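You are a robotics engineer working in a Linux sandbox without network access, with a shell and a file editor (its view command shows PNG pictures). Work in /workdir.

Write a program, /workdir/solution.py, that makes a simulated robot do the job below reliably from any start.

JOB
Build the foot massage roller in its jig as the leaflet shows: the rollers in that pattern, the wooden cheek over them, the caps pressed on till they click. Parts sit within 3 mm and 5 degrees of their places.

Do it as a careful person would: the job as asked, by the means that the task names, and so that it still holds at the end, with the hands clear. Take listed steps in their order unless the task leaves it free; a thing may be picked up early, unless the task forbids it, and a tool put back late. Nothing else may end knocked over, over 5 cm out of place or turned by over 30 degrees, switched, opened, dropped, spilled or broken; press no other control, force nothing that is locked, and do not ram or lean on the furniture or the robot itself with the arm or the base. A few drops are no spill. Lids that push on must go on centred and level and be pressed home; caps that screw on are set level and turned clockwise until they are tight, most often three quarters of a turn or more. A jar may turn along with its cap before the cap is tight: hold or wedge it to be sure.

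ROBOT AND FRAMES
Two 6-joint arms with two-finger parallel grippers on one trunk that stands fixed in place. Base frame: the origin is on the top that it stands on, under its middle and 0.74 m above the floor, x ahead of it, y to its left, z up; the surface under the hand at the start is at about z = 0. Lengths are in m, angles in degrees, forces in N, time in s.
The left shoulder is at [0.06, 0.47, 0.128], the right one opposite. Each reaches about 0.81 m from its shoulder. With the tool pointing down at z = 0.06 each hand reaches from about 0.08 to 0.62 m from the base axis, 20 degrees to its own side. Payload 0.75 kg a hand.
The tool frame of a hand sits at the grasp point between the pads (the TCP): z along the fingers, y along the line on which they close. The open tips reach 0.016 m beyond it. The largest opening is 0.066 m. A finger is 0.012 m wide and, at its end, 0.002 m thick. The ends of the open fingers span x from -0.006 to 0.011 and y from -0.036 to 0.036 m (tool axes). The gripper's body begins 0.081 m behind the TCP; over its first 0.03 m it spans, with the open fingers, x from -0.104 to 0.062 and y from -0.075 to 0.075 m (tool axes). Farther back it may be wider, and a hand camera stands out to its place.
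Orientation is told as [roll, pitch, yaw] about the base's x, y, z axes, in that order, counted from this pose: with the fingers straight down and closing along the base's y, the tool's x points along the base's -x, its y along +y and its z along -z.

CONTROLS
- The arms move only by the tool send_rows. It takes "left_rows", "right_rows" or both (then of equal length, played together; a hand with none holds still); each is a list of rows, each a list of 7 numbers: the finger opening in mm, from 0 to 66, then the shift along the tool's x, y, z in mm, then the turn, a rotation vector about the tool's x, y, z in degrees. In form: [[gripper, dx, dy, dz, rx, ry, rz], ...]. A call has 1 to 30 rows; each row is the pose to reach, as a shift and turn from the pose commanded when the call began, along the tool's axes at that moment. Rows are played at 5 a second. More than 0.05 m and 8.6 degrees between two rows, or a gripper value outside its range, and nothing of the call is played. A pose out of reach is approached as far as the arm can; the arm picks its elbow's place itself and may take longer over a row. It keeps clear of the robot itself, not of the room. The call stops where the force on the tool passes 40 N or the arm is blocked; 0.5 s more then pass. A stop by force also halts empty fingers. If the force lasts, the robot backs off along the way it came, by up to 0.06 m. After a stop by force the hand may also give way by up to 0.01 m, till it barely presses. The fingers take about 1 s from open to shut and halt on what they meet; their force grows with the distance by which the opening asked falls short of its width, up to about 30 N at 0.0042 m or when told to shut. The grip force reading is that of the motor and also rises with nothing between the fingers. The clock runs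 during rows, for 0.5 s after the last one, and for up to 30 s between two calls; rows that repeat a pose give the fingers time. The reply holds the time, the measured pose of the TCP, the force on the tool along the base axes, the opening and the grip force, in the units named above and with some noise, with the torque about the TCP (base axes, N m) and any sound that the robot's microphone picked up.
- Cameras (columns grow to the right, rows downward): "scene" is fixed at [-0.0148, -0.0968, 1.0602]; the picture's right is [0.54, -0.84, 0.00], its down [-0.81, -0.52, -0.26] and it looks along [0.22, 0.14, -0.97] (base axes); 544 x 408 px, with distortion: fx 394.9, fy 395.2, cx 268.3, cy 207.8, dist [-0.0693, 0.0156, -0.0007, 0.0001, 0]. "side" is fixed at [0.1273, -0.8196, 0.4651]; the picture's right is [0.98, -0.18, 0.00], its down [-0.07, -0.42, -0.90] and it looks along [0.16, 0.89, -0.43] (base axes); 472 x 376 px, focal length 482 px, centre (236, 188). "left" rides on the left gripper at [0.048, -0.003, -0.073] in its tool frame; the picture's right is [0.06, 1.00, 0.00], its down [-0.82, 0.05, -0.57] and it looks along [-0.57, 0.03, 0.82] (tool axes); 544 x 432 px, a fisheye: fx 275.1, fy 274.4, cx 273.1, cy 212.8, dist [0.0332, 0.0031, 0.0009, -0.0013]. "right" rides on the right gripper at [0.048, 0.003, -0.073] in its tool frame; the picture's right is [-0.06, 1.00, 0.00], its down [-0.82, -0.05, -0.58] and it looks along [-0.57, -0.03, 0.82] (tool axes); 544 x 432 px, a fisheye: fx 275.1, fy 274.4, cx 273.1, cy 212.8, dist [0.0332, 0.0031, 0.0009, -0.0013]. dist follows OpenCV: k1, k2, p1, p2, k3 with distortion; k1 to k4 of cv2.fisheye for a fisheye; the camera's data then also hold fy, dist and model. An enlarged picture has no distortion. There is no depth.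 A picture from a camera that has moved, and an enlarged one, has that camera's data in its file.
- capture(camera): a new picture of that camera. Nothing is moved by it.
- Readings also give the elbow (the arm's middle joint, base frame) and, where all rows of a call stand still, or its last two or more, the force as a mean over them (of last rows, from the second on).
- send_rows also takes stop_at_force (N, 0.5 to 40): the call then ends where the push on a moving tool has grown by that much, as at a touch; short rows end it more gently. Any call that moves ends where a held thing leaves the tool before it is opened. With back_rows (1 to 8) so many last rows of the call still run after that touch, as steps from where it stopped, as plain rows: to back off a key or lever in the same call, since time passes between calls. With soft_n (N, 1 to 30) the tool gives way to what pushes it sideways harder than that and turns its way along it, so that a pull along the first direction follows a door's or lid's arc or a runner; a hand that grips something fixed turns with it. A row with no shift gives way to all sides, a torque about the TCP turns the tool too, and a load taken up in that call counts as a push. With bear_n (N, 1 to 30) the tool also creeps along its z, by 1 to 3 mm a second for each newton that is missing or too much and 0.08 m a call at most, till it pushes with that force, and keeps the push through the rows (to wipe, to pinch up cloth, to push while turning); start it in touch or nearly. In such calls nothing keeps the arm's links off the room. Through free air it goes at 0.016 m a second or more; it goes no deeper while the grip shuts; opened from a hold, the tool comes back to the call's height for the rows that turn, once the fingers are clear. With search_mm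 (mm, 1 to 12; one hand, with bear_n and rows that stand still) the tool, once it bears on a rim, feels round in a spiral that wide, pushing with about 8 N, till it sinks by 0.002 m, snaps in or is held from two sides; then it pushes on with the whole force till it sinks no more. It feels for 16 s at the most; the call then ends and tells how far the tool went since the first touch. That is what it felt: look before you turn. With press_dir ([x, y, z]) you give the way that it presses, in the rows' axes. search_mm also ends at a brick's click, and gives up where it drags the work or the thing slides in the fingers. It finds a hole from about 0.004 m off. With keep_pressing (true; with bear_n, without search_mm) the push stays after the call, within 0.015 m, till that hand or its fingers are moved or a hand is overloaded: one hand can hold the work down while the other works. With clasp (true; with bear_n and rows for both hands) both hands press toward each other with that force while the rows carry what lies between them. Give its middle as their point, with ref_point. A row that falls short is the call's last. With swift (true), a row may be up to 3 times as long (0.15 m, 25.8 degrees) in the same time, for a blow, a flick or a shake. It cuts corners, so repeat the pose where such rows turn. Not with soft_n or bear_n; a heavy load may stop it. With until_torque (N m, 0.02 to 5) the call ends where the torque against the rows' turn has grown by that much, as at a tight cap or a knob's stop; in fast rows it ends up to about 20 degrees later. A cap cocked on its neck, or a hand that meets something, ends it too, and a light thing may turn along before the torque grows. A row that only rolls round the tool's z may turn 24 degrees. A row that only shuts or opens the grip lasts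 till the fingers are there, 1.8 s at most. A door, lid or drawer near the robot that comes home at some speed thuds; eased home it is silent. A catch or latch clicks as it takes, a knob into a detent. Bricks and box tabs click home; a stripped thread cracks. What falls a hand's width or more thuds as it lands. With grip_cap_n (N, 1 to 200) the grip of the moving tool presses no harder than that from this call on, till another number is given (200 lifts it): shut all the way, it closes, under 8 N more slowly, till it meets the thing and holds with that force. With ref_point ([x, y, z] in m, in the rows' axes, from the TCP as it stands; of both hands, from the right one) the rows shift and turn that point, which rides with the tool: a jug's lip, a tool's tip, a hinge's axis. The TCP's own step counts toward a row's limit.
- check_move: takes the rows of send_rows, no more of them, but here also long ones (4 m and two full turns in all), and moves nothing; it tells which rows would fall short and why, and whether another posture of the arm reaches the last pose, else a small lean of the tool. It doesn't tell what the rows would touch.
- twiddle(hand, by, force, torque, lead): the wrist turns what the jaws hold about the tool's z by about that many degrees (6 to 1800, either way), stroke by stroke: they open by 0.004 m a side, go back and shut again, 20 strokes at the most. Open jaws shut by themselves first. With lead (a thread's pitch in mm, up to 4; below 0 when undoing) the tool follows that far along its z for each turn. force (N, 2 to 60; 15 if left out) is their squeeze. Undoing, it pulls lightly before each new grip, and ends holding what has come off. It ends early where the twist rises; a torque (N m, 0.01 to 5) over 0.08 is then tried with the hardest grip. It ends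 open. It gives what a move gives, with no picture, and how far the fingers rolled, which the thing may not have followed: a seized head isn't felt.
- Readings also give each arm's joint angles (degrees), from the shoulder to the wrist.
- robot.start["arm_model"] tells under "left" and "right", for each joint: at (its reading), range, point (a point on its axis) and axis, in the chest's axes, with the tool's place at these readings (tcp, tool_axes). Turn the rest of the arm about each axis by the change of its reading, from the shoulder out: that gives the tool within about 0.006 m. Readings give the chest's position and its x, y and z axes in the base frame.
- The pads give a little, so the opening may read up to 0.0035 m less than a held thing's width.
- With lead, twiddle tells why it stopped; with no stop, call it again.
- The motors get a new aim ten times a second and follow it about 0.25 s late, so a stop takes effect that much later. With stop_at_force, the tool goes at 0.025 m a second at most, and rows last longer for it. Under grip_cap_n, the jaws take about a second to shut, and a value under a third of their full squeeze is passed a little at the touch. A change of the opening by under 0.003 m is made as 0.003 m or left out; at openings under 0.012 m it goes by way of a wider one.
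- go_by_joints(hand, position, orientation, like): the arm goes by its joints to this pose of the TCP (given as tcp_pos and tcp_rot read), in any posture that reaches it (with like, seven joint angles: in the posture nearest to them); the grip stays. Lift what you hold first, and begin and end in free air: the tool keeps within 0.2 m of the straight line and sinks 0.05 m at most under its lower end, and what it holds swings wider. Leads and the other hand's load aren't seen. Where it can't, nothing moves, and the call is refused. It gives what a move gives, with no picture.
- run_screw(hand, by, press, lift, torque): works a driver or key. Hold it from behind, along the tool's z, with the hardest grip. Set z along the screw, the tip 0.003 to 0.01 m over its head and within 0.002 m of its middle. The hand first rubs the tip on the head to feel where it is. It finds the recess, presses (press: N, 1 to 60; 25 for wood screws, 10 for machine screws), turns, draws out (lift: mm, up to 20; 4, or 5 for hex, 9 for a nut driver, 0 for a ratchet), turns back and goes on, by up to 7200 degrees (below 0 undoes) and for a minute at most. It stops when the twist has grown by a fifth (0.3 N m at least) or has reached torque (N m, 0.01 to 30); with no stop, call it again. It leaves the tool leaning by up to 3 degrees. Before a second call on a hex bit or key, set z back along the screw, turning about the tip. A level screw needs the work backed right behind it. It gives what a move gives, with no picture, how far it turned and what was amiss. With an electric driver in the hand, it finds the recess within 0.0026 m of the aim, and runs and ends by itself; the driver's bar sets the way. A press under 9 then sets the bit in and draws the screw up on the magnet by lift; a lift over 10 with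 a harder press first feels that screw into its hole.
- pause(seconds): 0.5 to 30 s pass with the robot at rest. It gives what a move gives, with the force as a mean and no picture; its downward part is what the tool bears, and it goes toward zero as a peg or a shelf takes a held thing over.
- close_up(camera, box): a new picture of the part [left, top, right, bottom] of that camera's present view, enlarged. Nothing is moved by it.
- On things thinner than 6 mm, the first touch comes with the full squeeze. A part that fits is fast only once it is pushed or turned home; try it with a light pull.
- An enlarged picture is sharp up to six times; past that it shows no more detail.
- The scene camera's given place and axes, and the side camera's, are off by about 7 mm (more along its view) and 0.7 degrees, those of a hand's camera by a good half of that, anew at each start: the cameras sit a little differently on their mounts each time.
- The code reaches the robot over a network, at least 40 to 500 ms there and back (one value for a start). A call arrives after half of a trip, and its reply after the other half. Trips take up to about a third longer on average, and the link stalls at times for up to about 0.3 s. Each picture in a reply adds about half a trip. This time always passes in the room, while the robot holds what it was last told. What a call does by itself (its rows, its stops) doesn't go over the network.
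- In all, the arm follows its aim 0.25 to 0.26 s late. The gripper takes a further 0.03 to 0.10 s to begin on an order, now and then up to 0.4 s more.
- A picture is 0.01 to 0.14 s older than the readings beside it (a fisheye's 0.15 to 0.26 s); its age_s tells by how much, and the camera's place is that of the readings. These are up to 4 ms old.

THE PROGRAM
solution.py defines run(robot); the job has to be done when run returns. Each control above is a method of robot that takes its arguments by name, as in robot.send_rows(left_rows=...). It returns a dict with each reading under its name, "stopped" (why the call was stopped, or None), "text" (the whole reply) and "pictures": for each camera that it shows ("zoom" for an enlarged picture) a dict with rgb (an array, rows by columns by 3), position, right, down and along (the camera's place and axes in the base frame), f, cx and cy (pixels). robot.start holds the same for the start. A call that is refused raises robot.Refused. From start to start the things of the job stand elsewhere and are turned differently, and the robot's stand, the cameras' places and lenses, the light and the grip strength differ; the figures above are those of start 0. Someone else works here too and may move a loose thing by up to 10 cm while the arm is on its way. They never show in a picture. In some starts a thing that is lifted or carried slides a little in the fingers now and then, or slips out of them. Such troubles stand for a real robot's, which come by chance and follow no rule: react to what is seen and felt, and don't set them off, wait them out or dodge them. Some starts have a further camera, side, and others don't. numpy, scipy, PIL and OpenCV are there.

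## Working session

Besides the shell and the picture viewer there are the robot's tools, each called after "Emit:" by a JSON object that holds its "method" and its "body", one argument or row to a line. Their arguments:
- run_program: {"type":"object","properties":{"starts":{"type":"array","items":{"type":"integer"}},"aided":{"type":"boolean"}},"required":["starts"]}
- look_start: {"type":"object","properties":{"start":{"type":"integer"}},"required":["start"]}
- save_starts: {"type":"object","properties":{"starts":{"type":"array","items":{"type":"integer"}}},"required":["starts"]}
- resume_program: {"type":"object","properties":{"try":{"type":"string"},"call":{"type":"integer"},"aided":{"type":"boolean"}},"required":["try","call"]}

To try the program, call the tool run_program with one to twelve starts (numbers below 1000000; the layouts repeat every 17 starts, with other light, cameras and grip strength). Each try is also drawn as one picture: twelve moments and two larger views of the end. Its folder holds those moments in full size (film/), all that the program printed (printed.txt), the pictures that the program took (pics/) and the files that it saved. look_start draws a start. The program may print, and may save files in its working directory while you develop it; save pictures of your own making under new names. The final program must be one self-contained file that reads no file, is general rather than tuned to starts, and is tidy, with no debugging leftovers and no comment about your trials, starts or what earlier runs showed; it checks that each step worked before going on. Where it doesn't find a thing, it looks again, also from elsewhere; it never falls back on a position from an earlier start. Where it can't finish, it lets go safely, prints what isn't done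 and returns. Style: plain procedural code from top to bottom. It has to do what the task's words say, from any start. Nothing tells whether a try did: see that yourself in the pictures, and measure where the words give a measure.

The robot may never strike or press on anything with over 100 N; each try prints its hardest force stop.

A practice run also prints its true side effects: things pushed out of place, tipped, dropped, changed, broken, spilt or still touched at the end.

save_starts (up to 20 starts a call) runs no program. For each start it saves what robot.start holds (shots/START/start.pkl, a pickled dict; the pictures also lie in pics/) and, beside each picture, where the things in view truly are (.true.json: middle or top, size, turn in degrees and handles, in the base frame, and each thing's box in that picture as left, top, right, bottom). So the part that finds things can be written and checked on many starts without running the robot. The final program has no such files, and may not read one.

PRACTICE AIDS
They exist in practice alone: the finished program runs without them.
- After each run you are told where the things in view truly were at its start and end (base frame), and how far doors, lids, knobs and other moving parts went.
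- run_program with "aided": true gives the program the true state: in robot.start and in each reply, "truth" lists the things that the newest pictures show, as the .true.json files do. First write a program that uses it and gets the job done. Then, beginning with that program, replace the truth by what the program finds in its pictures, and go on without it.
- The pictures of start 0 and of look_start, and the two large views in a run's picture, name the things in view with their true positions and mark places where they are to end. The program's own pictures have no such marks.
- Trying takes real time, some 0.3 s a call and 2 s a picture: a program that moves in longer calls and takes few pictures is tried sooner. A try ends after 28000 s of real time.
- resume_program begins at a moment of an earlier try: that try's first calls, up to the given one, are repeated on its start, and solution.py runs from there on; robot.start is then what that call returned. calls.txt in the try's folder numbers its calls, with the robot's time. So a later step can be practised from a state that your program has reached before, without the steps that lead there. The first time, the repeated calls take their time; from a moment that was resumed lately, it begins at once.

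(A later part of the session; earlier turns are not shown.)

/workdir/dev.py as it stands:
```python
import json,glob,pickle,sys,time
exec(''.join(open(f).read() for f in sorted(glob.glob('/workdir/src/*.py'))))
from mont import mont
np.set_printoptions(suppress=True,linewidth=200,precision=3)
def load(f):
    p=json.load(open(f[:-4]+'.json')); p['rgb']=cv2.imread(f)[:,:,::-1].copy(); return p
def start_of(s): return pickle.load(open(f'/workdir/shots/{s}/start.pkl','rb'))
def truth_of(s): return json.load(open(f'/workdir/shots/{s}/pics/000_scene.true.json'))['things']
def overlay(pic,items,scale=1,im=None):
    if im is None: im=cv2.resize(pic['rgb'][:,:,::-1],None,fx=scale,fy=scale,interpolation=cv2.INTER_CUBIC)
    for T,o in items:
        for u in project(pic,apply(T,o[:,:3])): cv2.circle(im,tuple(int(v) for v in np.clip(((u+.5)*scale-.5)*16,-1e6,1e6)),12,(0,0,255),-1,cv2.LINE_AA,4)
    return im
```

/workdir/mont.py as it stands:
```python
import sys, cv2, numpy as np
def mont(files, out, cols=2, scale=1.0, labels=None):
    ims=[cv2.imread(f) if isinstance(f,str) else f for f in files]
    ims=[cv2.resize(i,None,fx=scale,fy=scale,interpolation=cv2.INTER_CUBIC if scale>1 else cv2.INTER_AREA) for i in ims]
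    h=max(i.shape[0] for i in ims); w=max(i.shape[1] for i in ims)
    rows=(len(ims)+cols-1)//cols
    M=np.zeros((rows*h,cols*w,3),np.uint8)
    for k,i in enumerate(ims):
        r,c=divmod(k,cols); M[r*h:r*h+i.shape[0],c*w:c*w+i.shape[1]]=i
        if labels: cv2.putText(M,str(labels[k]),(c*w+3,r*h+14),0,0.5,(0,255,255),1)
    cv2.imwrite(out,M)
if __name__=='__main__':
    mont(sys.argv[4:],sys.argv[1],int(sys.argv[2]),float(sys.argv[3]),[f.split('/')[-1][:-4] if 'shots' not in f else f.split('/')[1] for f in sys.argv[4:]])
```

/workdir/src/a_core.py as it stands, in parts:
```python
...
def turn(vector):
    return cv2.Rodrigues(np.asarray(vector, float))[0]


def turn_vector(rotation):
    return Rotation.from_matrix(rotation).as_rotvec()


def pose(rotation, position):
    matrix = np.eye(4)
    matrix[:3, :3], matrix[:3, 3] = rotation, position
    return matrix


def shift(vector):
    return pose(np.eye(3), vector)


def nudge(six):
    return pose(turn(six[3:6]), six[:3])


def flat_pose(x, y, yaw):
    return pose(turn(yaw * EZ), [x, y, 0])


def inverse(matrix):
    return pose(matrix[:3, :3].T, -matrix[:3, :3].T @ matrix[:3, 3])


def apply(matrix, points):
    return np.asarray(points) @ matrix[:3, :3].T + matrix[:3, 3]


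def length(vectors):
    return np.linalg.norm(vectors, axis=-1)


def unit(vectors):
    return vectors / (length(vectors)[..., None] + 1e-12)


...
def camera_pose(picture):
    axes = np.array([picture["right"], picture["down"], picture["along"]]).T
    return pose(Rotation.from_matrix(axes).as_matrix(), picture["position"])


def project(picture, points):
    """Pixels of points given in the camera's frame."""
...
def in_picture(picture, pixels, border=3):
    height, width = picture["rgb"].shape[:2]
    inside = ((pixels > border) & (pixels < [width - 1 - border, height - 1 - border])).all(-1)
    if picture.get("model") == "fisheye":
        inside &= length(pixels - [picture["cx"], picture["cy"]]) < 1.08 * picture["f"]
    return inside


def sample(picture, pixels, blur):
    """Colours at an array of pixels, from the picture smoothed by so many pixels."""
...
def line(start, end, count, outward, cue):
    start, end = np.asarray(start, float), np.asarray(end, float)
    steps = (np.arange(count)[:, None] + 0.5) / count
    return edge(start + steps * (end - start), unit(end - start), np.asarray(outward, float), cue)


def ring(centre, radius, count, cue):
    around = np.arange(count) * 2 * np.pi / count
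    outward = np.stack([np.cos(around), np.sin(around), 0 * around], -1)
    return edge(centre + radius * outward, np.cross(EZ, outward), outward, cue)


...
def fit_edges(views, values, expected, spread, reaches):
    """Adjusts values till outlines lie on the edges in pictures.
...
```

```bash
cd /workdir; cat lib0.py; cat jigfit0.py; cat t4.py; cat vis0.py
```

```text
import numpy as np, cv2, time, pickle
from scipy.spatial.transform import Rotation as Rot
DOWN=np.diag([-1.,1.,-1.])
J6=[0,1,3,4,5,6]
def rotv(v): return cv2.Rodrigues(np.asarray(v,float))[0]
def logr(R): return Rot.from_matrix(R).as_rotvec()
def pose(R,p):
    T=np.eye(4); T[:3,:3]=R; T[:3,3]=p; return T
def rpy(r,p,y): return Rot.from_euler('xyz',[r,p,y],degrees=True).as_matrix()@DOWN
def read_pose(r,h): return pose(rpy(*r[h+'_tcp_rot']),r[h+'_tcp_pos'])
class Log:
    def __init__(s,robot): s.r=robot; s.L=[('start',{},robot.start)]; s.start=robot.start; s.Refused=robot.Refused
    def __getattr__(s,n):
        def f(**k):
            r=getattr(s.r,n)(**k); s.L.append((n,k,r)); return r
        return f
    def save(s):
        L=[(n,k,{a:({c:{x:y for x,y in p.items() if x!='rgb'} for c,p in b.items()} if a=='pictures' else b) for a,b in r.items()}) for n,k,r in s.L]
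        pickle.dump(L,open('log.pkl','wb'))
CMD={};LAST={}
def rows_to(h,Ts,g):
    out=[]
    for T in Ts:
        D=np.linalg.inv(CMD[h])@T
        out.append([float(g),*map(float,D[:3,3]*1000),*map(float,np.degrees(logr(D[:3,:3])))])
    return out
def interp(A,B,step=0.04,ang=8):
    w=logr(A[:3,:3].T@B[:3,:3]); d=B[:3,3]-A[:3,3]
    n=int(max(1,np.ceil(np.linalg.norm(d)/step),np.ceil(np.degrees(np.linalg.norm(w))/ang)))
    return [pose(A[:3,:3]@rotv(w*i/n),A[:3,3]+d*i/n) for i in range(1,n+1)]
def play(robot,h,Ts,g=66,**k):
    for i in range(0,len(Ts),30):
        r=robot.send_rows(**{h+'_rows':rows_to(h,Ts[i:i+30],g)},**k); CMD[h]=Ts[i:i+30][-1].copy()
        if r['stopped']: print('stopped',r['stopped']); break
    LAST.update(r); LAST['cmd']=CMD[h]
    robot.L[-1][2]['cmd']=(h,CMD[h].copy())
    return r
def go(robot,h,T,g=66,**k): return play(robot,h,interp(CMD[h],T),g,**k)
def init(robot):
    for h in('left','right'):
        m=robot.start['arm_model'][h]
        R=Rot.from_matrix(np.array(m['tool_axes']).T).as_matrix()
        CMD[h]=read_pose(robot.start,h)
def err(r,h,T):
    M=read_pose(r,h); return np.round((M[:3,3]-T[:3,3])*1000,1),np.round(np.degrees(logr(M[:3,:3]@T[:3,:3].T)),1)
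ARM={}
def arm_of(start,h):
    m=start['arm_model'][h]; c=np.array(start['chest position']); A=np.array(start['chest axes']).T
    ax=np.array(m['axis'])[J6]@A.T; ax/=np.linalg.norm(ax,axis=1)[:,None]
    return dict(at=np.radians(m['at'])[J6],axis=ax,point=np.array(m['point'])[J6]@A.T+c,lim=np.radians(m['range'])[J6],
                home=pose(Rot.from_matrix(A@np.array(m['tool_axes']).T).as_matrix(),A@m['tcp']+c))
def fk(arm,q,full=False):
    T=np.eye(4); axes=[];pts=[]
    for a,p,d in zip(arm['axis'],arm['point'],q-arm['at']):
        axes.append(T[:3,:3]@a); pts.append(T[:3,:3]@p+T[:3,3])
        R=rotv(a*d); T=T@pose(R,p-R@p)
    T=T@arm['home']
    if not full: return T
    axes=np.array(axes);pts=np.array(pts)
    return T,np.vstack([np.cross(axes,T[:3,3]-pts).T,axes.T]),pts
def ik(arm,T,q):
    q=q.copy()
    for _ in range(40):
        F,J,_=fk(arm,q,True)
        e=np.r_[T[:3,3]-F[:3,3],logr(T[:3,:3]@F[:3,:3].T)]
        if np.abs(e).max()<1e-6: break
        d=np.linalg.solve(J.T@J+1e-6*np.eye(6),J.T@e); q+=d*min(1,0.3/np.abs(d).max())
        q=np.clip(q,arm['lim'][:,0],arm['lim'][:,1])
    return q,np.abs(e).max()<1e-4
def joints(r,h): return np.radians(r[h+'_joint angles'])[J6]
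from vis0 import *
D0=dict(a1=.045,b1=.110,h1=.027,a2=.0335,b2=.09655,h2=.03855,a3=.0258,b3=.0889,h3=.0404,rr=.004,h4=.1718,rt=.00267,sp=.055,h0=.008,a4=.0256,b4=.0889)
def rect(a,b,z,side,n,trim=0.03):
    t=np.linspace(-1+trim,1-trim,n)
    if side<2: s=(-1,1)[side]; return np.c_[np.full(n,s*a),t*b,np.full(n,z)],np.tile([0,1.,0],(n,1)),np.tile([s,0,0.],(n,1))
    s=(-1,1)[side-2]; return np.c_[t*a,np.full(n,s*b),np.full(n,z)],np.tile([1.,0,0],(n,1)),np.tile([0,s,0.],(n,1))
def model(d,eye,eye0,fine=True):
    P=[];Tn=[];K=[];O=[]
    def add(p,t,o,k): P.append(p);Tn.append(t);K.extend([k]*len(p));O.append(o)
    for side in range(4):
        n=30 if side<2 else 14; s=(-1,1)[side%2]; e=s*eye0[side//2]
        ext0=lambda k:(D0['a'+k],D0['b'+k])[side//2]
        vis=e>ext0('1')
        hid=(ext0('2')-e)*(.010)/(eye0[2]-.038)>.009
        if not hid: add(*rect(d['a1'],d['b1'],d['h0'] if vis else d['h1'],side,n),'out')
        if e>ext0('3')-.01: p,t,o=rect(d['a3'],d['b3'],d['h2'],side,n,.15 if side<2 else .45); add(p,t,-o,'in')
        else: p,t,o=rect(d['a4'],d['b4'],d['h3'],side,n,.15 if side<2 else .45); add(p,t,-o,'ch')
        if not fine: continue
        if e>ext0('1')+0.03: add(*rect(d['a1'],d['b1'],d['h1'],side,n),'pl')
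        if not hid: add(*rect(d['a2'],d['b2'],d['h2'],side,n),'fr')
        if e>ext0('2')+0.05: add(*rect(d['a2'],d['b2'],d['h1'],side,n),'frb')
    if fine:
      for y in(-1,0,1):
        c=np.array([0,y*d['sp'],0]); v=eye[:2]-c[:2]; L=np.linalg.norm(v); v=v/L; u=np.array([-v[1],v[0]])
        if np.linalg.norm(eye0[:2]-[0,y*.055])<0.02: continue
        for s in(-1,1):
            q=d['rr']/L; o=np.r_[d['rr']*(q*v+s*np.sqrt(max(1-q*q,0))*u),0]
            z=np.linspace(d['h3']+.01,d['h4']-.004,16); add(c+o+z[:,None]*[0,0,1.],np.tile([0,0,1.],(16,1)),np.tile(o,(16,1)),'rod')
        a=np.linspace(0,2*np.pi,12,endpoint=False); o=np.c_[np.cos(a),np.sin(a),0*a]
        add(c+d['rt']*o+[0,0,d['h4']],np.c_[-np.sin(a),np.cos(a),0*a],o,'tip')
    return np.vstack(P),np.vstack(Tn),np.array(K),np.vstack(O)
def feat(p,sig):
    I=cv2.GaussianBlur(p['rgb'].astype(np.float32),(0,0),sig); return I
def match(p,I,X,Tn,rng,K,O,fine):
    uv=project(p,X); t=project(p,X+1e-4*Tn)-uv; t/=np.linalg.norm(t,axis=1)[:,None]; n=np.c_[-t[:,1],t[:,0]]
    n*=np.sign(((project(p,X+1e-4*O)-uv)*n).sum(1))[:,None]
    s=np.arange(-np.ceil(rng)-1,np.ceil(rng)+1.01,0.5)
    S=uv[:,None]+s[None,:,None]*n[:,None]
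    pr=sum(cv2.remap(I,(S[...,0]+k*t[:,:1]).astype(np.float32),(S[...,1]+k*t[:,1:]).astype(np.float32),cv2.INTER_LINEAR,borderMode=cv2.BORDER_REPLICATE) for k in(-1,0,1))/3
    g=(pr[:,2:]-pr[:,:-2])/(pr.mean((1,2))[:,None,None]+12); g=np.linalg.norm(g,axis=2); s=s[1:-1]
    bl=np.log(pr[...,2]+12)-np.log(pr[...,0]+12); gb=bl[:,:-2]-bl[:,2:]
    sg=np.isin(K,['out','in','ch'])
    g[sg]=(g*(gb>0))[sg] if fine>1 else gb[sg]*2
    k=np.argmax(g[:,1:-1]*np.exp(-0.5*(s[1:-1]/rng)**2),1)+1; i=np.arange(len(k))
    a,b,c=g[i,k-1],g[i,k],g[i,k+1]; off=s[k]+0.5*np.clip(0.5*(a-c)/np.minimum(a-2*b+c,-1e-9),-1,1)
    h,w=I.shape[:2]; ok=(uv[:,0]>3)&(uv[:,1]>3)&(uv[:,0]<w-4)&(uv[:,1]<h-4)&(b>0.025)&(b>=a)&(b>=c)&(X[:,2]>0.01)
    dark=np.maximum(pr[:,0].max(1),0)<40; dark|=pr[:,-1].max(1)<40
    return uv+off[:,None]*n,n,ok&~dark
def coarse(p,C):
    I=np.log(feat(p,1.5)+12); bl=I[...,2]-I[...,0]
    xs,ys=np.meshgrid(np.arange(-.12,.12,.001),np.arange(-.19,.19,.001))
    uv=project(p,tf(inv(C),np.c_[xs.ravel(),ys.ravel(),np.full(xs.size,.033)])).astype(np.float32).reshape(*xs.shape,2)
    M=np.clip(cv2.remap(bl,uv[...,0],uv[...,1],cv2.INTER_LINEAR,borderValue=0.1),-.1,.5)
    best=None
    for a in np.radians(np.arange(-10,11,2)):
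        u,v=np.meshgrid(np.arange(-70,71),np.arange(-130,131)); x=u*np.cos(a)+v*np.sin(a); y=-u*np.sin(a)+v*np.cos(a)
        ring=(abs(x)<45)&(abs(y)<108)&~((abs(x)<26)&(abs(y)<89)); rest=(abs(x)<57)&(abs(y)<120)&~ring
        R=cv2.matchTemplate(M,(ring/ring.sum()-rest/rest.sum()).astype(np.float32),cv2.TM_CCORR); _,m,_,l=cv2.minMaxLoc(R)
        if best is None or m>best[0]: best=(m,pose(rotv([0,0,a]),[xs[0,l[0]+70],ys[l[1]+130,0],0]))
    return inv(best[1])@C
def fit(p,C,d,rngs=((20,0),(14,0),(8,0),(5,0),(3,0),(4,1),(3,1),(2,2),(1.5,2))):
    sc=p['f']/275
    for rng,fine in rngs:
        I=feat(p,max(0.7,rng*sc/8)); P,Tn,K,O=model(d,C[:3,3],C[:3,3],fine); W=inv(C)
        tg,n,ok=match(p,I,tf(W,P),Tn@W[:3,:3].T,rng*sc,K,O@W[:3,:3].T,fine)
        A=pose(np.eye(3),[0,0,.03]) 
        mv=lambda x:A@delta(x)@inv(A)@C
        res=lambda x:np.r_[((project(p,tf(inv(mv(x)),P[ok]))-tg[ok])*n[ok]).sum(1)/(0.25*rng*sc),x[:3]/.02,x[3:]/.05]
        s=least_squares(res,np.zeros(6),loss='cauchy',x_scale=[.001]*3+[.01]*3); C=mv(s.x)
    return C,(tg,n,ok,K,res(s.x)[:-6]*0.25*rng*sc)
def draw(p,C,d,m):
    im=cv2.resize(p['rgb'][:,:,::-1],None,fx=2,fy=2,interpolation=cv2.INTER_CUBIC); P,_,_,_=model(d,C[:3,3],C[:3,3])
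    for u in project(p,tf(inv(C),P)): cv2.circle(im,tuple(int(v) for v in np.clip((u*2+.5)*16,-1e6,1e6)),16,(0,0,255),-1,cv2.LINE_AA,4)
    for u in m[0][m[2]]: cv2.circle(im,tuple(int(v) for v in (u*2+.5)*16),16,(0,255,0),-1,cv2.LINE_AA,4)
    return im
from jigfit0 import *
import sys
out=pickle.load(open('jf.pkl','rb'))
def grav(arm,q):
    T,J,pts=fk(arm,q,True); com=[(pts[1]+pts[2])/2,(pts[2]+pts[3])/2,(pts[3]+pts[4])/2,(pts[4]+pts[5])/2,pts[5]+.02*T[:3,2]]; m=[.8,.32,.41,.12,.75]; first=[1,2,3,4,5]
    return np.array([sum(mm*J[3:,j]@np.cross(c-pts[j],[0,0,-9.81]) for c,mm,f in zip(com,m,first) if f>=j) for j in range(6)])
DATA={}
for run,J in(('004_start0',[.3,.031]),('004_start3',[.285,0.03])):
  L=pickle.load(open(f'runs/{run}/log.pkl','rb'))
  for h in('left','right'):
    arm=arm_of(L[0][2],h); V=[]; qp=None; FS=[f for f in sorted(glob.glob(f'runs/{run}/pics/*_{h}.png')) if '/000_' not in f]
    for i,(n,k,r) in enumerate(L):
        if n=='pause': rd=r
        if n=='capture' and k['camera']==h:
            f=FS[len(V)]; p=load(f); T=read_pose(rd,h); q=ik(arm,T,joints(rd,h))[0]
            V.append(dict(f=f,p=p,q=q,M=inv(T)@cam_pose(p),C=out[f][0],g=grav(arm,q),T=T,dir=np.sign(q-qp)*(abs(q-qp)>.01) if qp is not None else 0*q)); qp=q
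    def pred(x,v):
        q=v['q']+x[3:9]+x[15:21]*v['g']+x[21:27]*v['dir']
        return inv(pose(rotv([0,0,x[2]]),[J[0]+x[0],J[1]+x[1],0]))@fk(arm,q)@v['M']@delta(x[9:15])
    for name,sg in(('offs',[1e-6,1e-6]),('offs+sag',[.02,1e-6]),('offs+sag+back',[.02,.01])):
        sig=np.r_[.02,.02,.1,[.05]*6,[.004]*3,[.007]*3,[sg[0]]*6,[sg[1]]*6]
        x=np.zeros(27)
        for it in range(3 if name=='offs' else 1):
            def res(x):
                r=[]
                for v in V:
                    D=v['C']@inv(pred(x,v)); c=np.array([0,0,.1]); r.append(np.r_[(tf(D,c)-c)/.0005,logr(D[:3,:3])/.003])
                return np.r_[np.concatenate(r),x/sig]
            s=least_squares(res,x,loss='soft_l1',x_scale=sig); x=s.x
            if name=='offs':
                for v in V: v['C'],v['m']=fit(v['p'],pred(x,v),D0,((8,0),(5,0),(3,1),(2,2),(1.5,2)) if it==0 else ((4,1),(3,1),(2,2),(1.5,2)))
        R=res(x)[:-27].reshape(-1,6)*[.5,.5,.5,.172,.172,.172]
        print(run,h,name,'rms',np.sqrt((R**2).mean(0)).round(2),'med',np.median(abs(R),0).round(2))
    print('  jig',x[:2]*1000,np.degrees(x[2]),'offs',np.degrees(x[3:9]).round(1),'cam',(x[9:12]*1000).round(1),np.degrees(x[12:15]).round(2),'sag',np.degrees(x[15:21]).round(2),'back',np.degrees(x[21:27]).round(2))
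    if run=='004_start0' and h=='left': print(R.round(2))
    DATA[run,h]=(arm,V,J)
pickle.dump(DATA,open('kin.pkl','wb'))
import json,glob
from lib0 import *
from scipy.optimize import least_squares
np.set_printoptions(suppress=True,linewidth=200,precision=3)
def load(f):
    p=json.load(open(f[:-4]+'.json')); p['rgb']=cv2.imread(f)[:,:,::-1].copy(); return p
def cam_pose(p):
    return pose(Rot.from_matrix(np.array([p['right'],p['down'],p['along']]).T).as_matrix(),p['position'])
def tf(T,P): return np.asarray(P)@T[:3,:3].T+T[:3,3]
def inv(T): return pose(T[:3,:3].T,-T[:3,:3].T@T[:3,3])
def delta(x): return pose(rotv(x[3:6]),x[:3])
def project(p,X):
    X=np.atleast_2d(X); m=p.get('model')
    if m=='fisheye':
        r=np.hypot(X[:,0],X[:,1])+1e-12; t=np.arctan2(r,X[:,2]); k=p['dist']
        s=t*(1+t**2*(k[0]+t**2*(k[1]+t**2*(k[2]+t**2*k[3]))))/r; x,y=X[:,0]*s,X[:,1]*s
    else:
        x,y=X[:,0]/X[:,2],X[:,1]/X[:,2]
        if m=='radial':
            k1,k2,p1,p2,k3=p['dist']; r2=x*x+y*y; s=1+r2*(k1+r2*(k2+r2*k3))
            x,y=x*s+2*p1*x*y+p2*(r2+2*x*x),y*s+p1*(r2+2*y*y)+2*p2*x*y
    return np.c_[p['cx']+p['f']*x,p['cy']+p.get('fy',p['f'])*y]
def rays(p,uv):
    uv=np.atleast_2d(uv).astype(float); K=np.array([[p['f'],0,p['cx']],[0,p.get('fy',p['f']),p['cy']],[0,0,1]]); m=p.get('model')
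    if m=='fisheye': xy=cv2.fisheye.undistortPoints(uv[None],K,np.array(p['dist'],float))[0]
    else: xy=cv2.undistortPoints(uv[None],K,np.array(p['dist'],float) if m else None)[:,0]
    d=np.c_[xy,np.ones(len(xy))]; return d/np.linalg.norm(d,axis=1)[:,None]
def onplane(p,C,uv,z):
    d=rays(p,uv)@C[:3,:3].T; return C[:3,3]+d*((z-C[2,3])/d[:,2])[:,None]
```

View /workdir/start0/pics/000_scene.png

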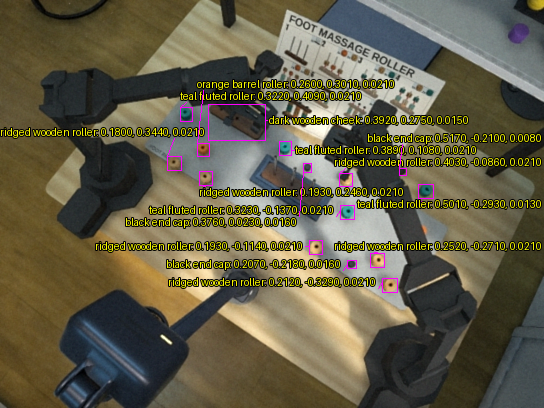

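```bash
cd /workdir; cat exp.py; ls runs runs/005_start0/pics runs/002_start0/pics; cat shots/0/pics/000_scene.true.json | head -c 1500; echo; cat shots/0/pics/000_right.json; python3 -c "
import pickle;s=pickle.load(open('shots/0/start.pkl','rb'));print(s.keys());print(s['arm_model']);print(s['text'])"
```

```text
def run(robot):
    robot=Log(robot); init(robot)
    np.set_printoptions(suppress=True,linewidth=200,precision=2)
    for h in('left','right'): ARM[h]=arm_of(robot.start,h)
    for h,s in(('left',1),('right',-1)):
        r=robot.go_by_joints(hand=h,position=[0.25,0.45*s,0.25],orientation=[0,0,0]); CMD[h]=pose(rpy(0,0,0),[0.25,0.45*s,0.25])
    h='right'; arm=ARM[h]; f=open('out.txt','w')
    T=pose(rpy(0,-15,60),[0.29,-0.03,0.23]); q0=ik(arm,T,joints(r,h))[0]
    r=go(robot,h,T)
    def est(r):
        q=joints(r,h); F,J,_=fk(arm,q,True); M=read_pose(r,h); e=np.r_[M[:3,3]-F[:3,3],logr(M[:3,:3]@F[:3,:3].T)]
        W=np.diag([1/1e-4]*3+[1/6e-4]*3); return q+np.linalg.solve((W@J).T@(W@J)+np.eye(6)/6e-4**2,(W@J).T@W@e)
    print('go',np.degrees(est(r)-q0),file=f)
    for i in range(4): r=robot.pause(seconds=.5); print('pause',np.degrees(est(r)-q0),r[h+'_joint angles'],r[h+'_tcp_pos'],file=f)
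    for d in list(np.arange(0,2.1,.2))+list(np.arange(1.8,-1.7,-.2))+list(np.arange(-1.4,.5,.2)):
        r=play(robot,h,[fk(arm,q0+np.radians(d))]); a=np.degrees(est(r)-q0); r=robot.pause(seconds=.5); print('%5.1f'%d,a,np.degrees(est(r)-q0)-a,file=f)
    cam=robot.start['pictures']['scene']
    def zoom(P,half):
        d=np.array(P)-cam['position']; u=cam['cx']+cam['f']*d@cam['right']/(d@cam['along']); v=cam['cy']+cam['f']*d@cam['down']/(d@cam['along'])
        robot.close_up(camera='scene',box=[int(u-half),int(v-half),int(u+half),int(v+half)])
    P=np.array([0.27,-0.02,0.33])
    d=P-cam['position']; d/=np.linalg.norm(d)
    z=np.array([0.30,0.9,0]); z-=d*(z@d); z/=np.linalg.norm(z)
    go(robot,h,pose(rpy(0,-15,60),P))
    for roll,g in((0,34),(90,34),(-90,34)):
        x=d; R=np.array([x,np.cross(z,x),z]).T@rotv([0,0,np.radians(roll)])
        if roll<0: go(robot,h,pose(np.array([x,np.cross(z,x),z]).T,P),g)
        r=go(robot,h,pose(R,P),g); print(r['text'],file=f) if roll==0 else 0
        robot.pause(seconds=.5); zoom(P-0.08*z,65)
    robot.save()
runs:
002_start0
003_start0
004_start0
004_start3
005_start0
006_start0

runs/002_start0/pics:
000_left.json
000_left.png
000_right.json
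000_right.png
000_scene.json
000_scene.png
000_side.json
000_side.png
003_scene.json
003_scene.png
004_zoom.json
004_zoom.png
005_zoom.json
005_zoom.png
006_zoom.json
006_zoom.png
007_zoom.json
007_zoom.png
008_zoom.json
008_zoom.png
009_zoom.json
009_zoom.png

runs/005_start0/pics:
000_left.json
000_left.png
000_right.json
000_right.png
000_scene.json
000_scene.png
000_side.json
000_side.png
011_zoom.json
011_zoom.png
017_zoom.json
017_zoom.png
023_zoom.json
023_zoom.png
029_zoom.json
029_zoom.png
034_zoom.json
034_zoom.png
040_zoom.json
040_zoom.png
046_zoom.json
046_zoom.png
052_zoom.json
052_zoom.png
056_right.json
056_right.png
060_right.json
060_right.png
063_right.json
063_right.png
067_right.json
067_right.png
{"time_s": 0.0, "things": [{"name": "ridged wooden roller", "centre": [0.193, 0.246, 0.021], "size": [0.034, 0.034, 0.026], "yaw": 169.0, "tilt": 0, "foot_top_z": [0.008, 0.034], "box": [199, 171, 212, 185]}, {"name": "orange barrel roller", "centre": [0.385, -0.331, 0.021], "size": [0.034, 0.034, 0.026], "yaw": 146.0, "tilt": 0, "foot_top_z": [0.008, 0.034]}, {"name": "ridged wooden roller", "centre": [0.403, -0.086, 0.021], "size": [0.034, 0.034, 0.026], "yaw": 88.0, "tilt": 0, "foot_top_z": [0.008, 0.034], "box": [339, 173, 352, 186]}, {"name": "teal fluted roller", "centre": [0.322, 0.409, 0.021], "size": [0.034, 0.034, 0.026], "yaw": 41.0, "tilt": 0, "foot_top_z": [0.008, 0.034], "box": [180, 107, 192, 121]}, {"name": "ridged wooden roller", "centre": [0.212, -0.329, 0.021], "size": [0.034, 0.034, 0.026], "yaw": -18.0, "tilt": 0, "foot_top_z": [0.008, 0.034], "box": [382, 278, 397, 292]}, {"name": "teal fluted roller", "centre": [0.389, 0.108, 0.021], "size": [0.034, 0.034, 0.026], "yaw": 102.0, "tilt": 0, "foot_top_z": [0.008, 0.034], "box": [279, 141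, 291, 155]}, {"name": "teal fluted roller", "centre": [0.501, -0.293, 0.013], "size": [0.034, 0.034, 0.026], "yaw": -8.0, "tilt": 0, "foot_top_z": [0.0, 0.026], "box": [418, 184, 433, 198]}, {"name": "ridged wooden roller", "centre": [0.18, 0.344, 0.021], "size": [0.034, 0.034, 0.026], "yaw": 8.0, "tilt": 0, "foot_top_z": [0.008, 0.034], "box": [167, 156, 181, 170]}, {"name": "teal fluted roller", "centre": [0.323, -0.137,
{"position": [0.293, -0.0907, 0.3222], "right": [0.0538, 0.9985, -0.0121], "down": [0.8225, -0.0374, 0.5676], "along": [0.5662, -0.0405, -0.8232], "f": 275.1, "cx": 273.1, "cy": 212.8, "fy": 274.4, "dist": [0.0332, 0.0031, 0.0009, -0.0013], "model": "fisheye", "age_s": 0.195}dict_keys(['stopped', 'text', 't', 'left_tcp_pos', 'left_tcp_rot', 'left_wrist_force', 'left_ft_torque', 'left_finger_gap', 'left_gripper_force', 'left_joint angles', 'left_elbow', 'right_tcp_pos', 'right_tcp_rot', 'right_wrist_force', 'right_ft_torque', 'right_finger_gap', 'right_gripper_force', 'right_joint angles', 'right_elbow', 'chest position', 'chest axes', 'pictures', 'arm_model'])
{'left': {'at': [50.06, 4.84, 0.0, 79.86, -0.13, 96.2, 49.66], 'range': [[-175.0, 175.0], [-104.0, 70.0], [0.0, 0.0], [2.0, 178.0], [-175.0, 175.0], [-105.0, 126.0], [-175.0, 175.0]], 'point': [[0.06, 0.47, -0.048], [0.06, 0.47, 0.0], [0.06, 0.47, 0.0], [0.1143, 0.4051, 0.2939], [0.2422, 0.2524, 0.3125], [0.3061, 0.1761, 0.3217], [0.3052, 0.1775, 0.217]], 'axis': [[0.0, 0.0, -1.0], [0.7668, 0.6419, 0.0], [0.0, 0.0, 0.0], [0.7668, 0.6419, 0.0], [-0.6392, 0.7635, -0.0925], [0.7666, 0.6421, 0.0022], [0.0083, -0.0134, 0.9999]], 'slides': [False, False, False, False, False, False, False], 'tcp': [0.3045, 0.1787, 0.122], 'tool_axes': [[-1.0, 0.0059, 0.0075], [0.006, 0.9999, 0.0133], [-0.0075, 0.0134,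 -0.9999]]}, 'right': {'at': [53.3, 25.2, 0.0, 50.41, 0.07, 105.29, 52.97], 'range': [[-175.0, 175.0], [-104.0, 70.0], [0.0, 0.0], [2.0, 178.0], [-175.0, 175.0], [-105.0, 126.0], [-175.0, 175.0]], 'point': [[0.06, -0.47, -0.048], [0.06, -0.47, 0.0], [0.06, -0.47, 0.0], [0.1686, -0.3244, 0.2461], [0.2844, -0.1691, 0.2958], [0.3422, -0.0914, 0.3206], [0.3412, -0.0927, 0.2159]], 'axis': [[0.0, 0.0, 1.0], [-0.8017, 0.5977, 0.0], [0.0, 0.0, 0.0], [-0.8017, 0.5977, 0.0], [0.579, 0.7766, 0.2484], [-0.8019, 0.5974, 0.0012], [-0.0104, -0.012, -0.9999]], 'slides': [False, False, False, False, False, False, False], 'tcp': [0.3402, -0.0938, 0.1209], 'tool_axes': [[-0.9999, -0.0051, 0.0097], [-0.0052, 0.9999, -0.012], [-0.0096, -0.012, -0.9999]]}}
t: 0.0
left_tcp_pos: [0.3047, 0.1787, 0.2501]
left_tcp_rot: [0.8, 0.4, -0.4]
left_wrist_force: [0.2, 0.8, 0.7]
left_ft_torque: [0.04, -0.01, -0.01]
left_finger_gap: 0.066
left_gripper_force: 0.0
left_joint angles: [50.1, 4.8, 0.0, 79.9, -0.1, 96.2, 49.7]
left_elbow: [0.114, 0.4049, 0.4221]
right_tcp_pos: [0.3401, -0.0939, 0.2489]
right_tcp_rot: [-0.7, 0.6, 0.3]
right_wrist_force: [0.0, -0.3, -0.6]
right_ft_torque: [0.02, 0.02, 0.01]
right_finger_gap: 0.066
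right_gripper_force: 0.1
right_joint angles: [53.3, 25.2, 0.0, 50.4, 0.1, 105.3, 53.0]
right_elbow: [0.1679, -0.3239, 0.374]
chest position: [-0.0, -0.0001, 0.1279]
chest axes: [[1.0, -0.0004, 0.0], [0.0004, 1.0, 0.0], [0.0, 0.0, 1.0]]
```

```bash
cd /workdir; python3 mont.py v/a.png 3 0.8 runs/002_start0/pics/00[4-9]_zoom.png; python3 mont.py v/b.png 4 0.6 runs/005_start0/pics/0[1-5]*_zoom.png runs/005_start0/pics/0[56]*_right.png
```

```text
(no output)
```

View /workdir/v/a.png

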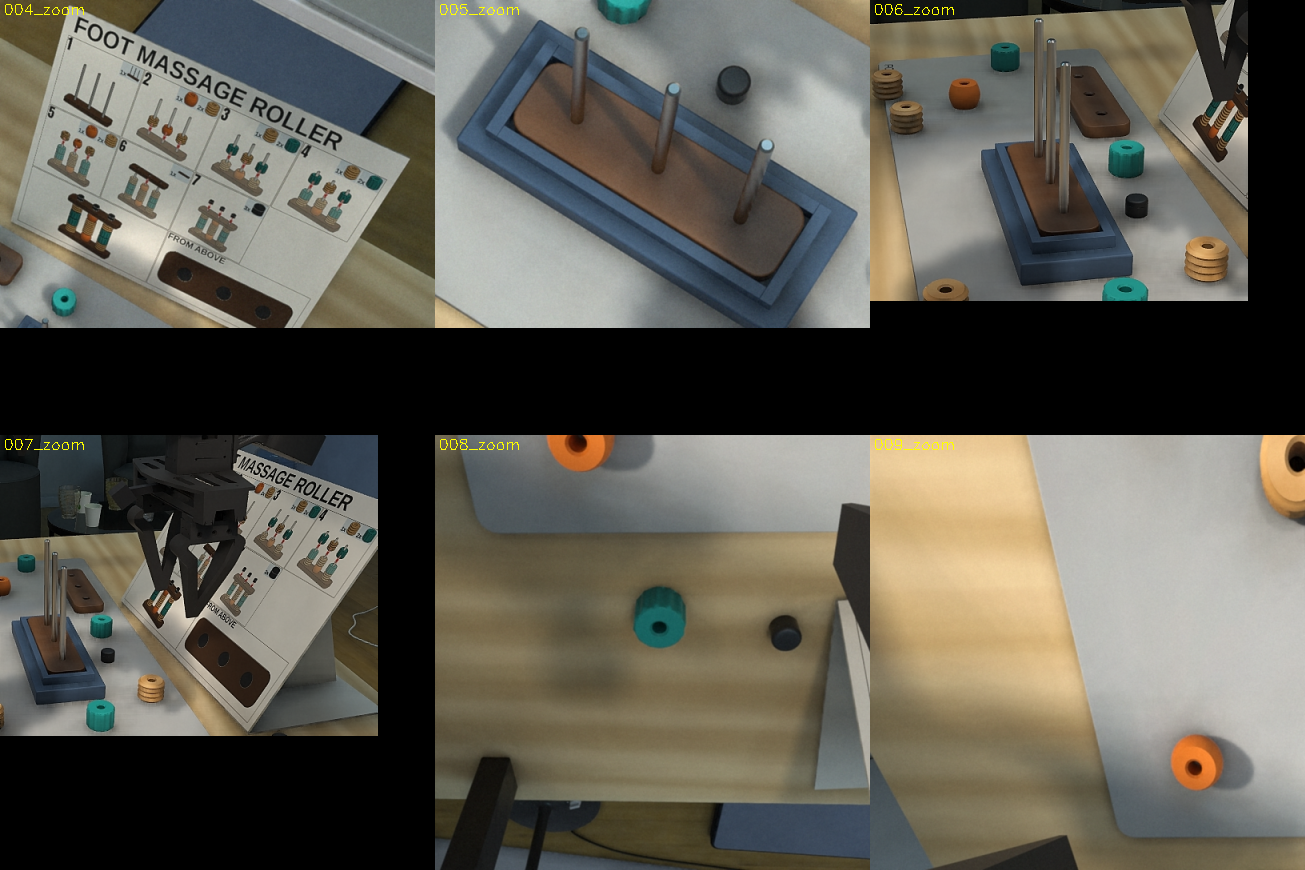

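View /workdir/v/b.png

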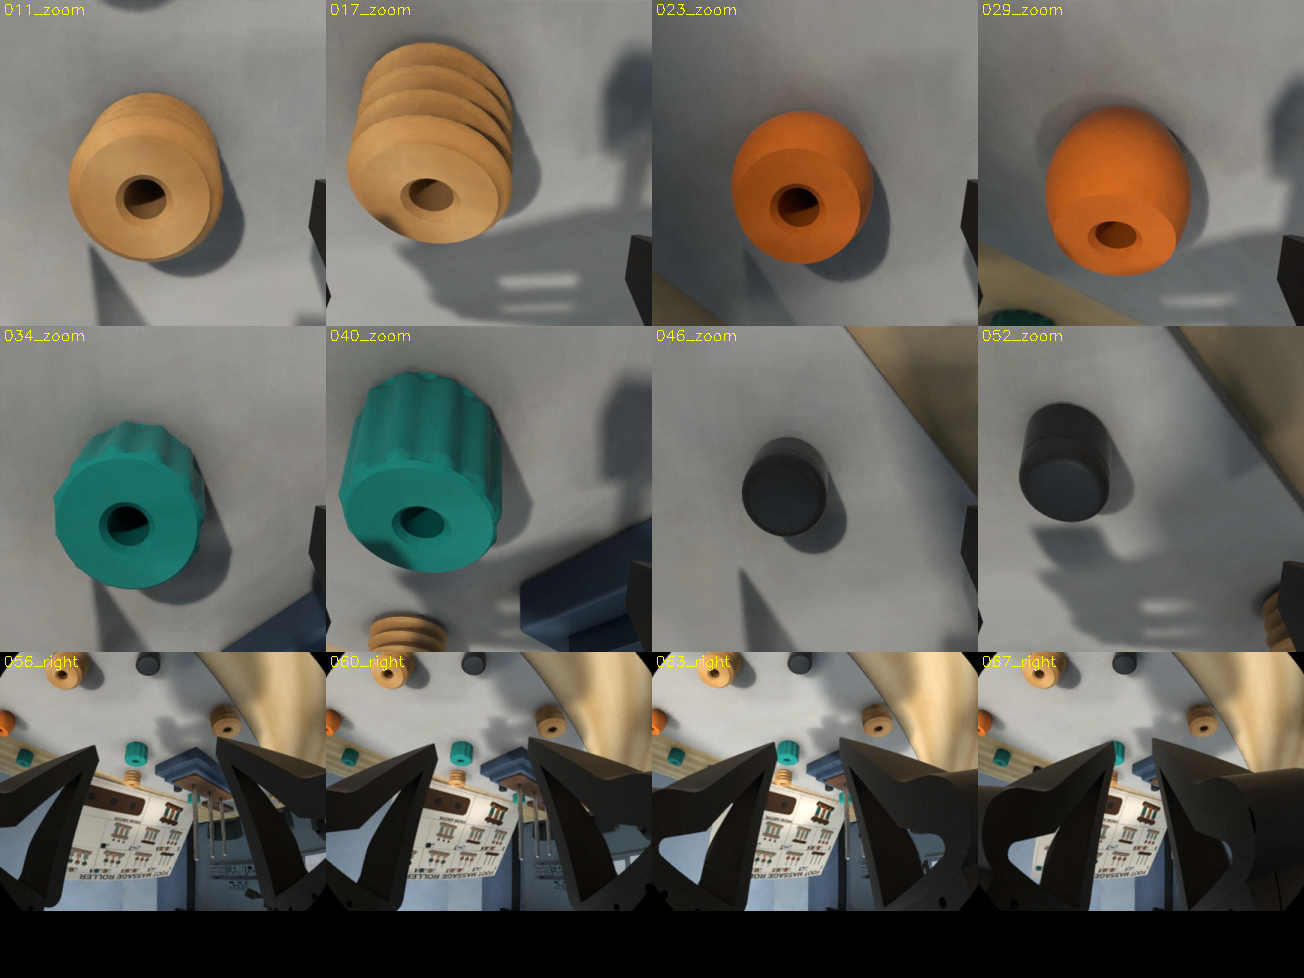

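```bash
cd /workdir; cat > src/b_jig.py <<'EOF'

# ---------------------------------------------------------------- the jig and the leaflet

def box_side(half, height, out, share, cue, facing=1):
    """The middle share of the level edge of a box that lies in direction out."""
    along = np.cross(EZ, out)
    middle = out * (half @ abs(out[:2])) + height * EZ
    span = along * (half @ abs(along[:2])) * share
    return line(middle - span, middle + span, 30 if out[0] else 14, facing * out, cue)


def blue_outline(to_camera):
    """The edges of the jig that have its blue on one side only."""
    eye, rows = inverse(to_camera)[:3, 3], []
    for out in (EX, -EX, EY, -EY):
        beyond_plate, beyond_frame = (eye @ out - half @ abs(out[:2]) for half in (PLATE_HALF, FRAME_HALF))
        if beyond_frame > -0.9 * (eye[2] - FRAME_TOP):
            rows.append(box_side(PLATE_HALF, MAT_TOP if beyond_plate > 0 else PLATE_TOP, out, 0.97, BLUE))
        height = FRAME_TOP if beyond_frame > -18 * MM else STACK_FOOT - 1.6 * MM
        rows.append(box_side(POCKET_HALF, height, out, 0.85 if out[0] else 0.55, BLUE, -1))
    return np.vstack(rows)


def rod_foot(rod):
    return (rod - 1) * ROD_PITCH * EY


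def jig_outline(to_camera):
    eye, rows = inverse(to_camera)[:3, 3], [blue_outline(to_camera)]
    for out in (EX, -EX, EY, -EY):
        beyond_frame = eye @ out - FRAME_HALF @ abs(out[:2])
        if beyond_frame > -0.9 * (eye[2] - FRAME_TOP):
            rows.append(box_side(FRAME_HALF, FRAME_TOP, out, 0.97, ANY))
        if beyond_frame > 45 * MM:
            rows.append(box_side(PLATE_HALF, PLATE_TOP, out, 0.97, ANY))
            rows.append(box_side(FRAME_HALF, PLATE_TOP, out, 0.97, ANY))
    for foot in map(rod_foot, range(3)):
        rows.append(ring(foot + ROD_TOP * EZ, ROD_TIP_RADIUS, 12, ANY))
        if length((eye - foot)[:2]) > 20 * MM:
            beside = unit(np.cross(EZ, eye - foot)) * ROD_RADIUS
            rows += [line(foot + out + 50 * MM * EZ, foot + out + (ROD_TOP - 4 * MM) * EZ, 16, out, ANY)
                     for out in (beside, -beside)]
    return np.vstack(rows)


def seen_from_above(picture, to_camera, half, height, step):
    """The picture laid flat on a level plane: its colours, which of them count, and their places."""
    xs, ys = np.meshgrid(*(np.arange(-size, size + step / 2, step) for size in half))
    places = np.stack([xs, ys, 0 * xs + height], -1)
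    pixels = project(picture, apply(to_camera, places))
    blur = np.clip(0.5 * step * picture["f"] / length(to_camera[:3, 3]), 0.7, 4)
    return sample(picture, pixels, blur), in_picture(picture, pixels), places


def locate_jig(picture, guess):
    """The jig's pose in the camera's frame, searched for round a guess, and the share of it that is seen."""
    colours, valid, places = seen_from_above(picture, guess, (0.16, 0.24), 33 * MM, 2 * MM)
    blueness = np.where(valid, np.clip(np.log((colours[..., 2] + 12) / (colours[..., 0] + 12)), -0.1, 0.5), 0.1)
    window = places[55:-55, 45:-45]
    matches = []
    for yaw in np.arange(-14, 15, 2) * DEG:
        away = abs(window @ turn(yaw * EZ))[..., :2]
        blue = (away < PLATE_HALF).all(-1) & ~(away < POCKET_HALF).all(-1)
        rest = (away < PLATE_HALF + 12 * MM).all(-1) & ~blue
        pattern = (blue / blue.sum() - rest / rest.sum()).astype(np.float32)
        _, score, _, (column, row) = cv2.minMaxLoc(cv2.matchTemplate(blueness.astype(np.float32), pattern, cv2.TM_CCORR))
        matches.append((score, *(places[row, column] - window[0, 0])[:2], yaw))
    rough = guess @ flat_pose(*max(matches)[1:])
    pixels_per_mm = picture["f"] * MM / length(rough[:3, 3])
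    values, spread = np.zeros(6), np.repeat([15 * MM, 3 * DEG], 3)
    for draw, reaches in ((blue_outline, [12, 8, 5, 3]), (jig_outline, [4, 3, 2])):
        view = (picture, lambda six: rough @ nudge(six), draw)
        values, shares = fit_edges([view], values, np.zeros(6), spread, np.maximum(np.array(reaches) * pixels_per_mm, 1.5))
    return rough @ nudge(values), shares[0]
EOF
cat > t9.py <<'EOF'
from dev import *
from scipy.optimize import least_squares
ims=[];S={}
for s in range(17):
    p=load(f'shots/{s}/pics/000_scene.png'); C=camera_pose(p)
    th=[t for t in truth_of(s) if 'box' in t and 'roller' in t['name']]
    X=np.array([t['centre'] for t in th]); U=np.array([[(t['box'][0]+t['box'][2])/2,(t['box'][1]+t['box'][3])/2] for t in th])
    r=least_squares(lambda x:np.r_[(project(p,apply(inverse(C@nudge(x)),X))-U+.5).ravel()/.4,x[:3]/.005,x[3:]/.008],np.zeros(6),loss='soft_l1')
    C=C@nudge(r.x); t=time.time()
    J,sh=locate_jig(p,inverse(C)@flat_pose(.28,0,0)); W=C@J
    S[s]=(C,W); print(s,W[:3,3]*1000,np.degrees(turn_vector(W[:3,:3])),round(sh,2),round(time.time()-t,2))
    W=flat_pose(*W[:2,3],turn_vector(W[:3,:3])[2])
    L=W@shift([.165,0,0])@pose(turn(-62*DEG*EY),[0,0,0])
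    c,v,pl=seen_from_above(p,inverse(C)@L@shift([.15,0,0]),(.2,.27),0,.0015)
    ims.append(c.transpose(1,0,2)[::-1,::-1,::-1].astype(np.uint8))
    cv2.imwrite(f'v/l{s}.png',ims[-1])
pickle.dump(S,open('scene.pkl','wb'))
EOF
python3 t9.py; python3 mont.py v/a.png 5 0.85 v/l{0..16}.png
```

```text
0 [303.74   30.548  -8.858] [ 0.205 -0.344  0.269] 0.75 0.06
1 [253.312 -21.664  -9.251] [ 0.19   0.259 -0.089] 0.87 0.06
2 [301.751 -70.369 -11.992] [-0.105 -0.756 -0.62 ] 0.64 0.05
3 [302.745  29.303 -10.818] [0.22  0.398 0.079] 0.81 0.05
4 [253.296  79.341 -10.532] [-0.192  0.233 -0.11 ] 0.85 0.05
5 [254.107 -20.146 -11.384] [-0.063 -0.074 -0.096] 0.88 0.05
6 [302.597  28.573 -10.044] [-0.295 -0.135 -0.094] 0.83 0.06
7 [301.252  30.905  -7.706] [ 0.489 -0.626  0.118] 0.8 0.05
8 [299.364  29.599  -3.884] [ 0.242 -0.039 -0.055] 0.91 0.05
9 [303.65  -72.429 -11.696] [-0.305  0.283 -0.051] 0.83 0.05
10 [302.903  30.43   -9.908] [0.013 0.62  0.003] 0.82 0.05
11 [304.028  28.928 -10.947] [-0.138  0.307 -0.017] 0.89 0.05
12 [301.774  79.229 -10.951] [-0.142  0.28  -0.145] 0.83 0.05
13 [303.615  30.005  -8.775] [-0.256  0.018 -0.051] 0.89 0.05
14 [303.069 -70.143  -8.796] [0.181 0.737 0.155] 0.89 0.05
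15 [303.216  29.725  -8.278] [-0.259  0.558 -0.14 ] 0.88 0.05
16 [303.065  30.894  -7.867] [0.103 0.184 0.024] 0.94 0.05
```

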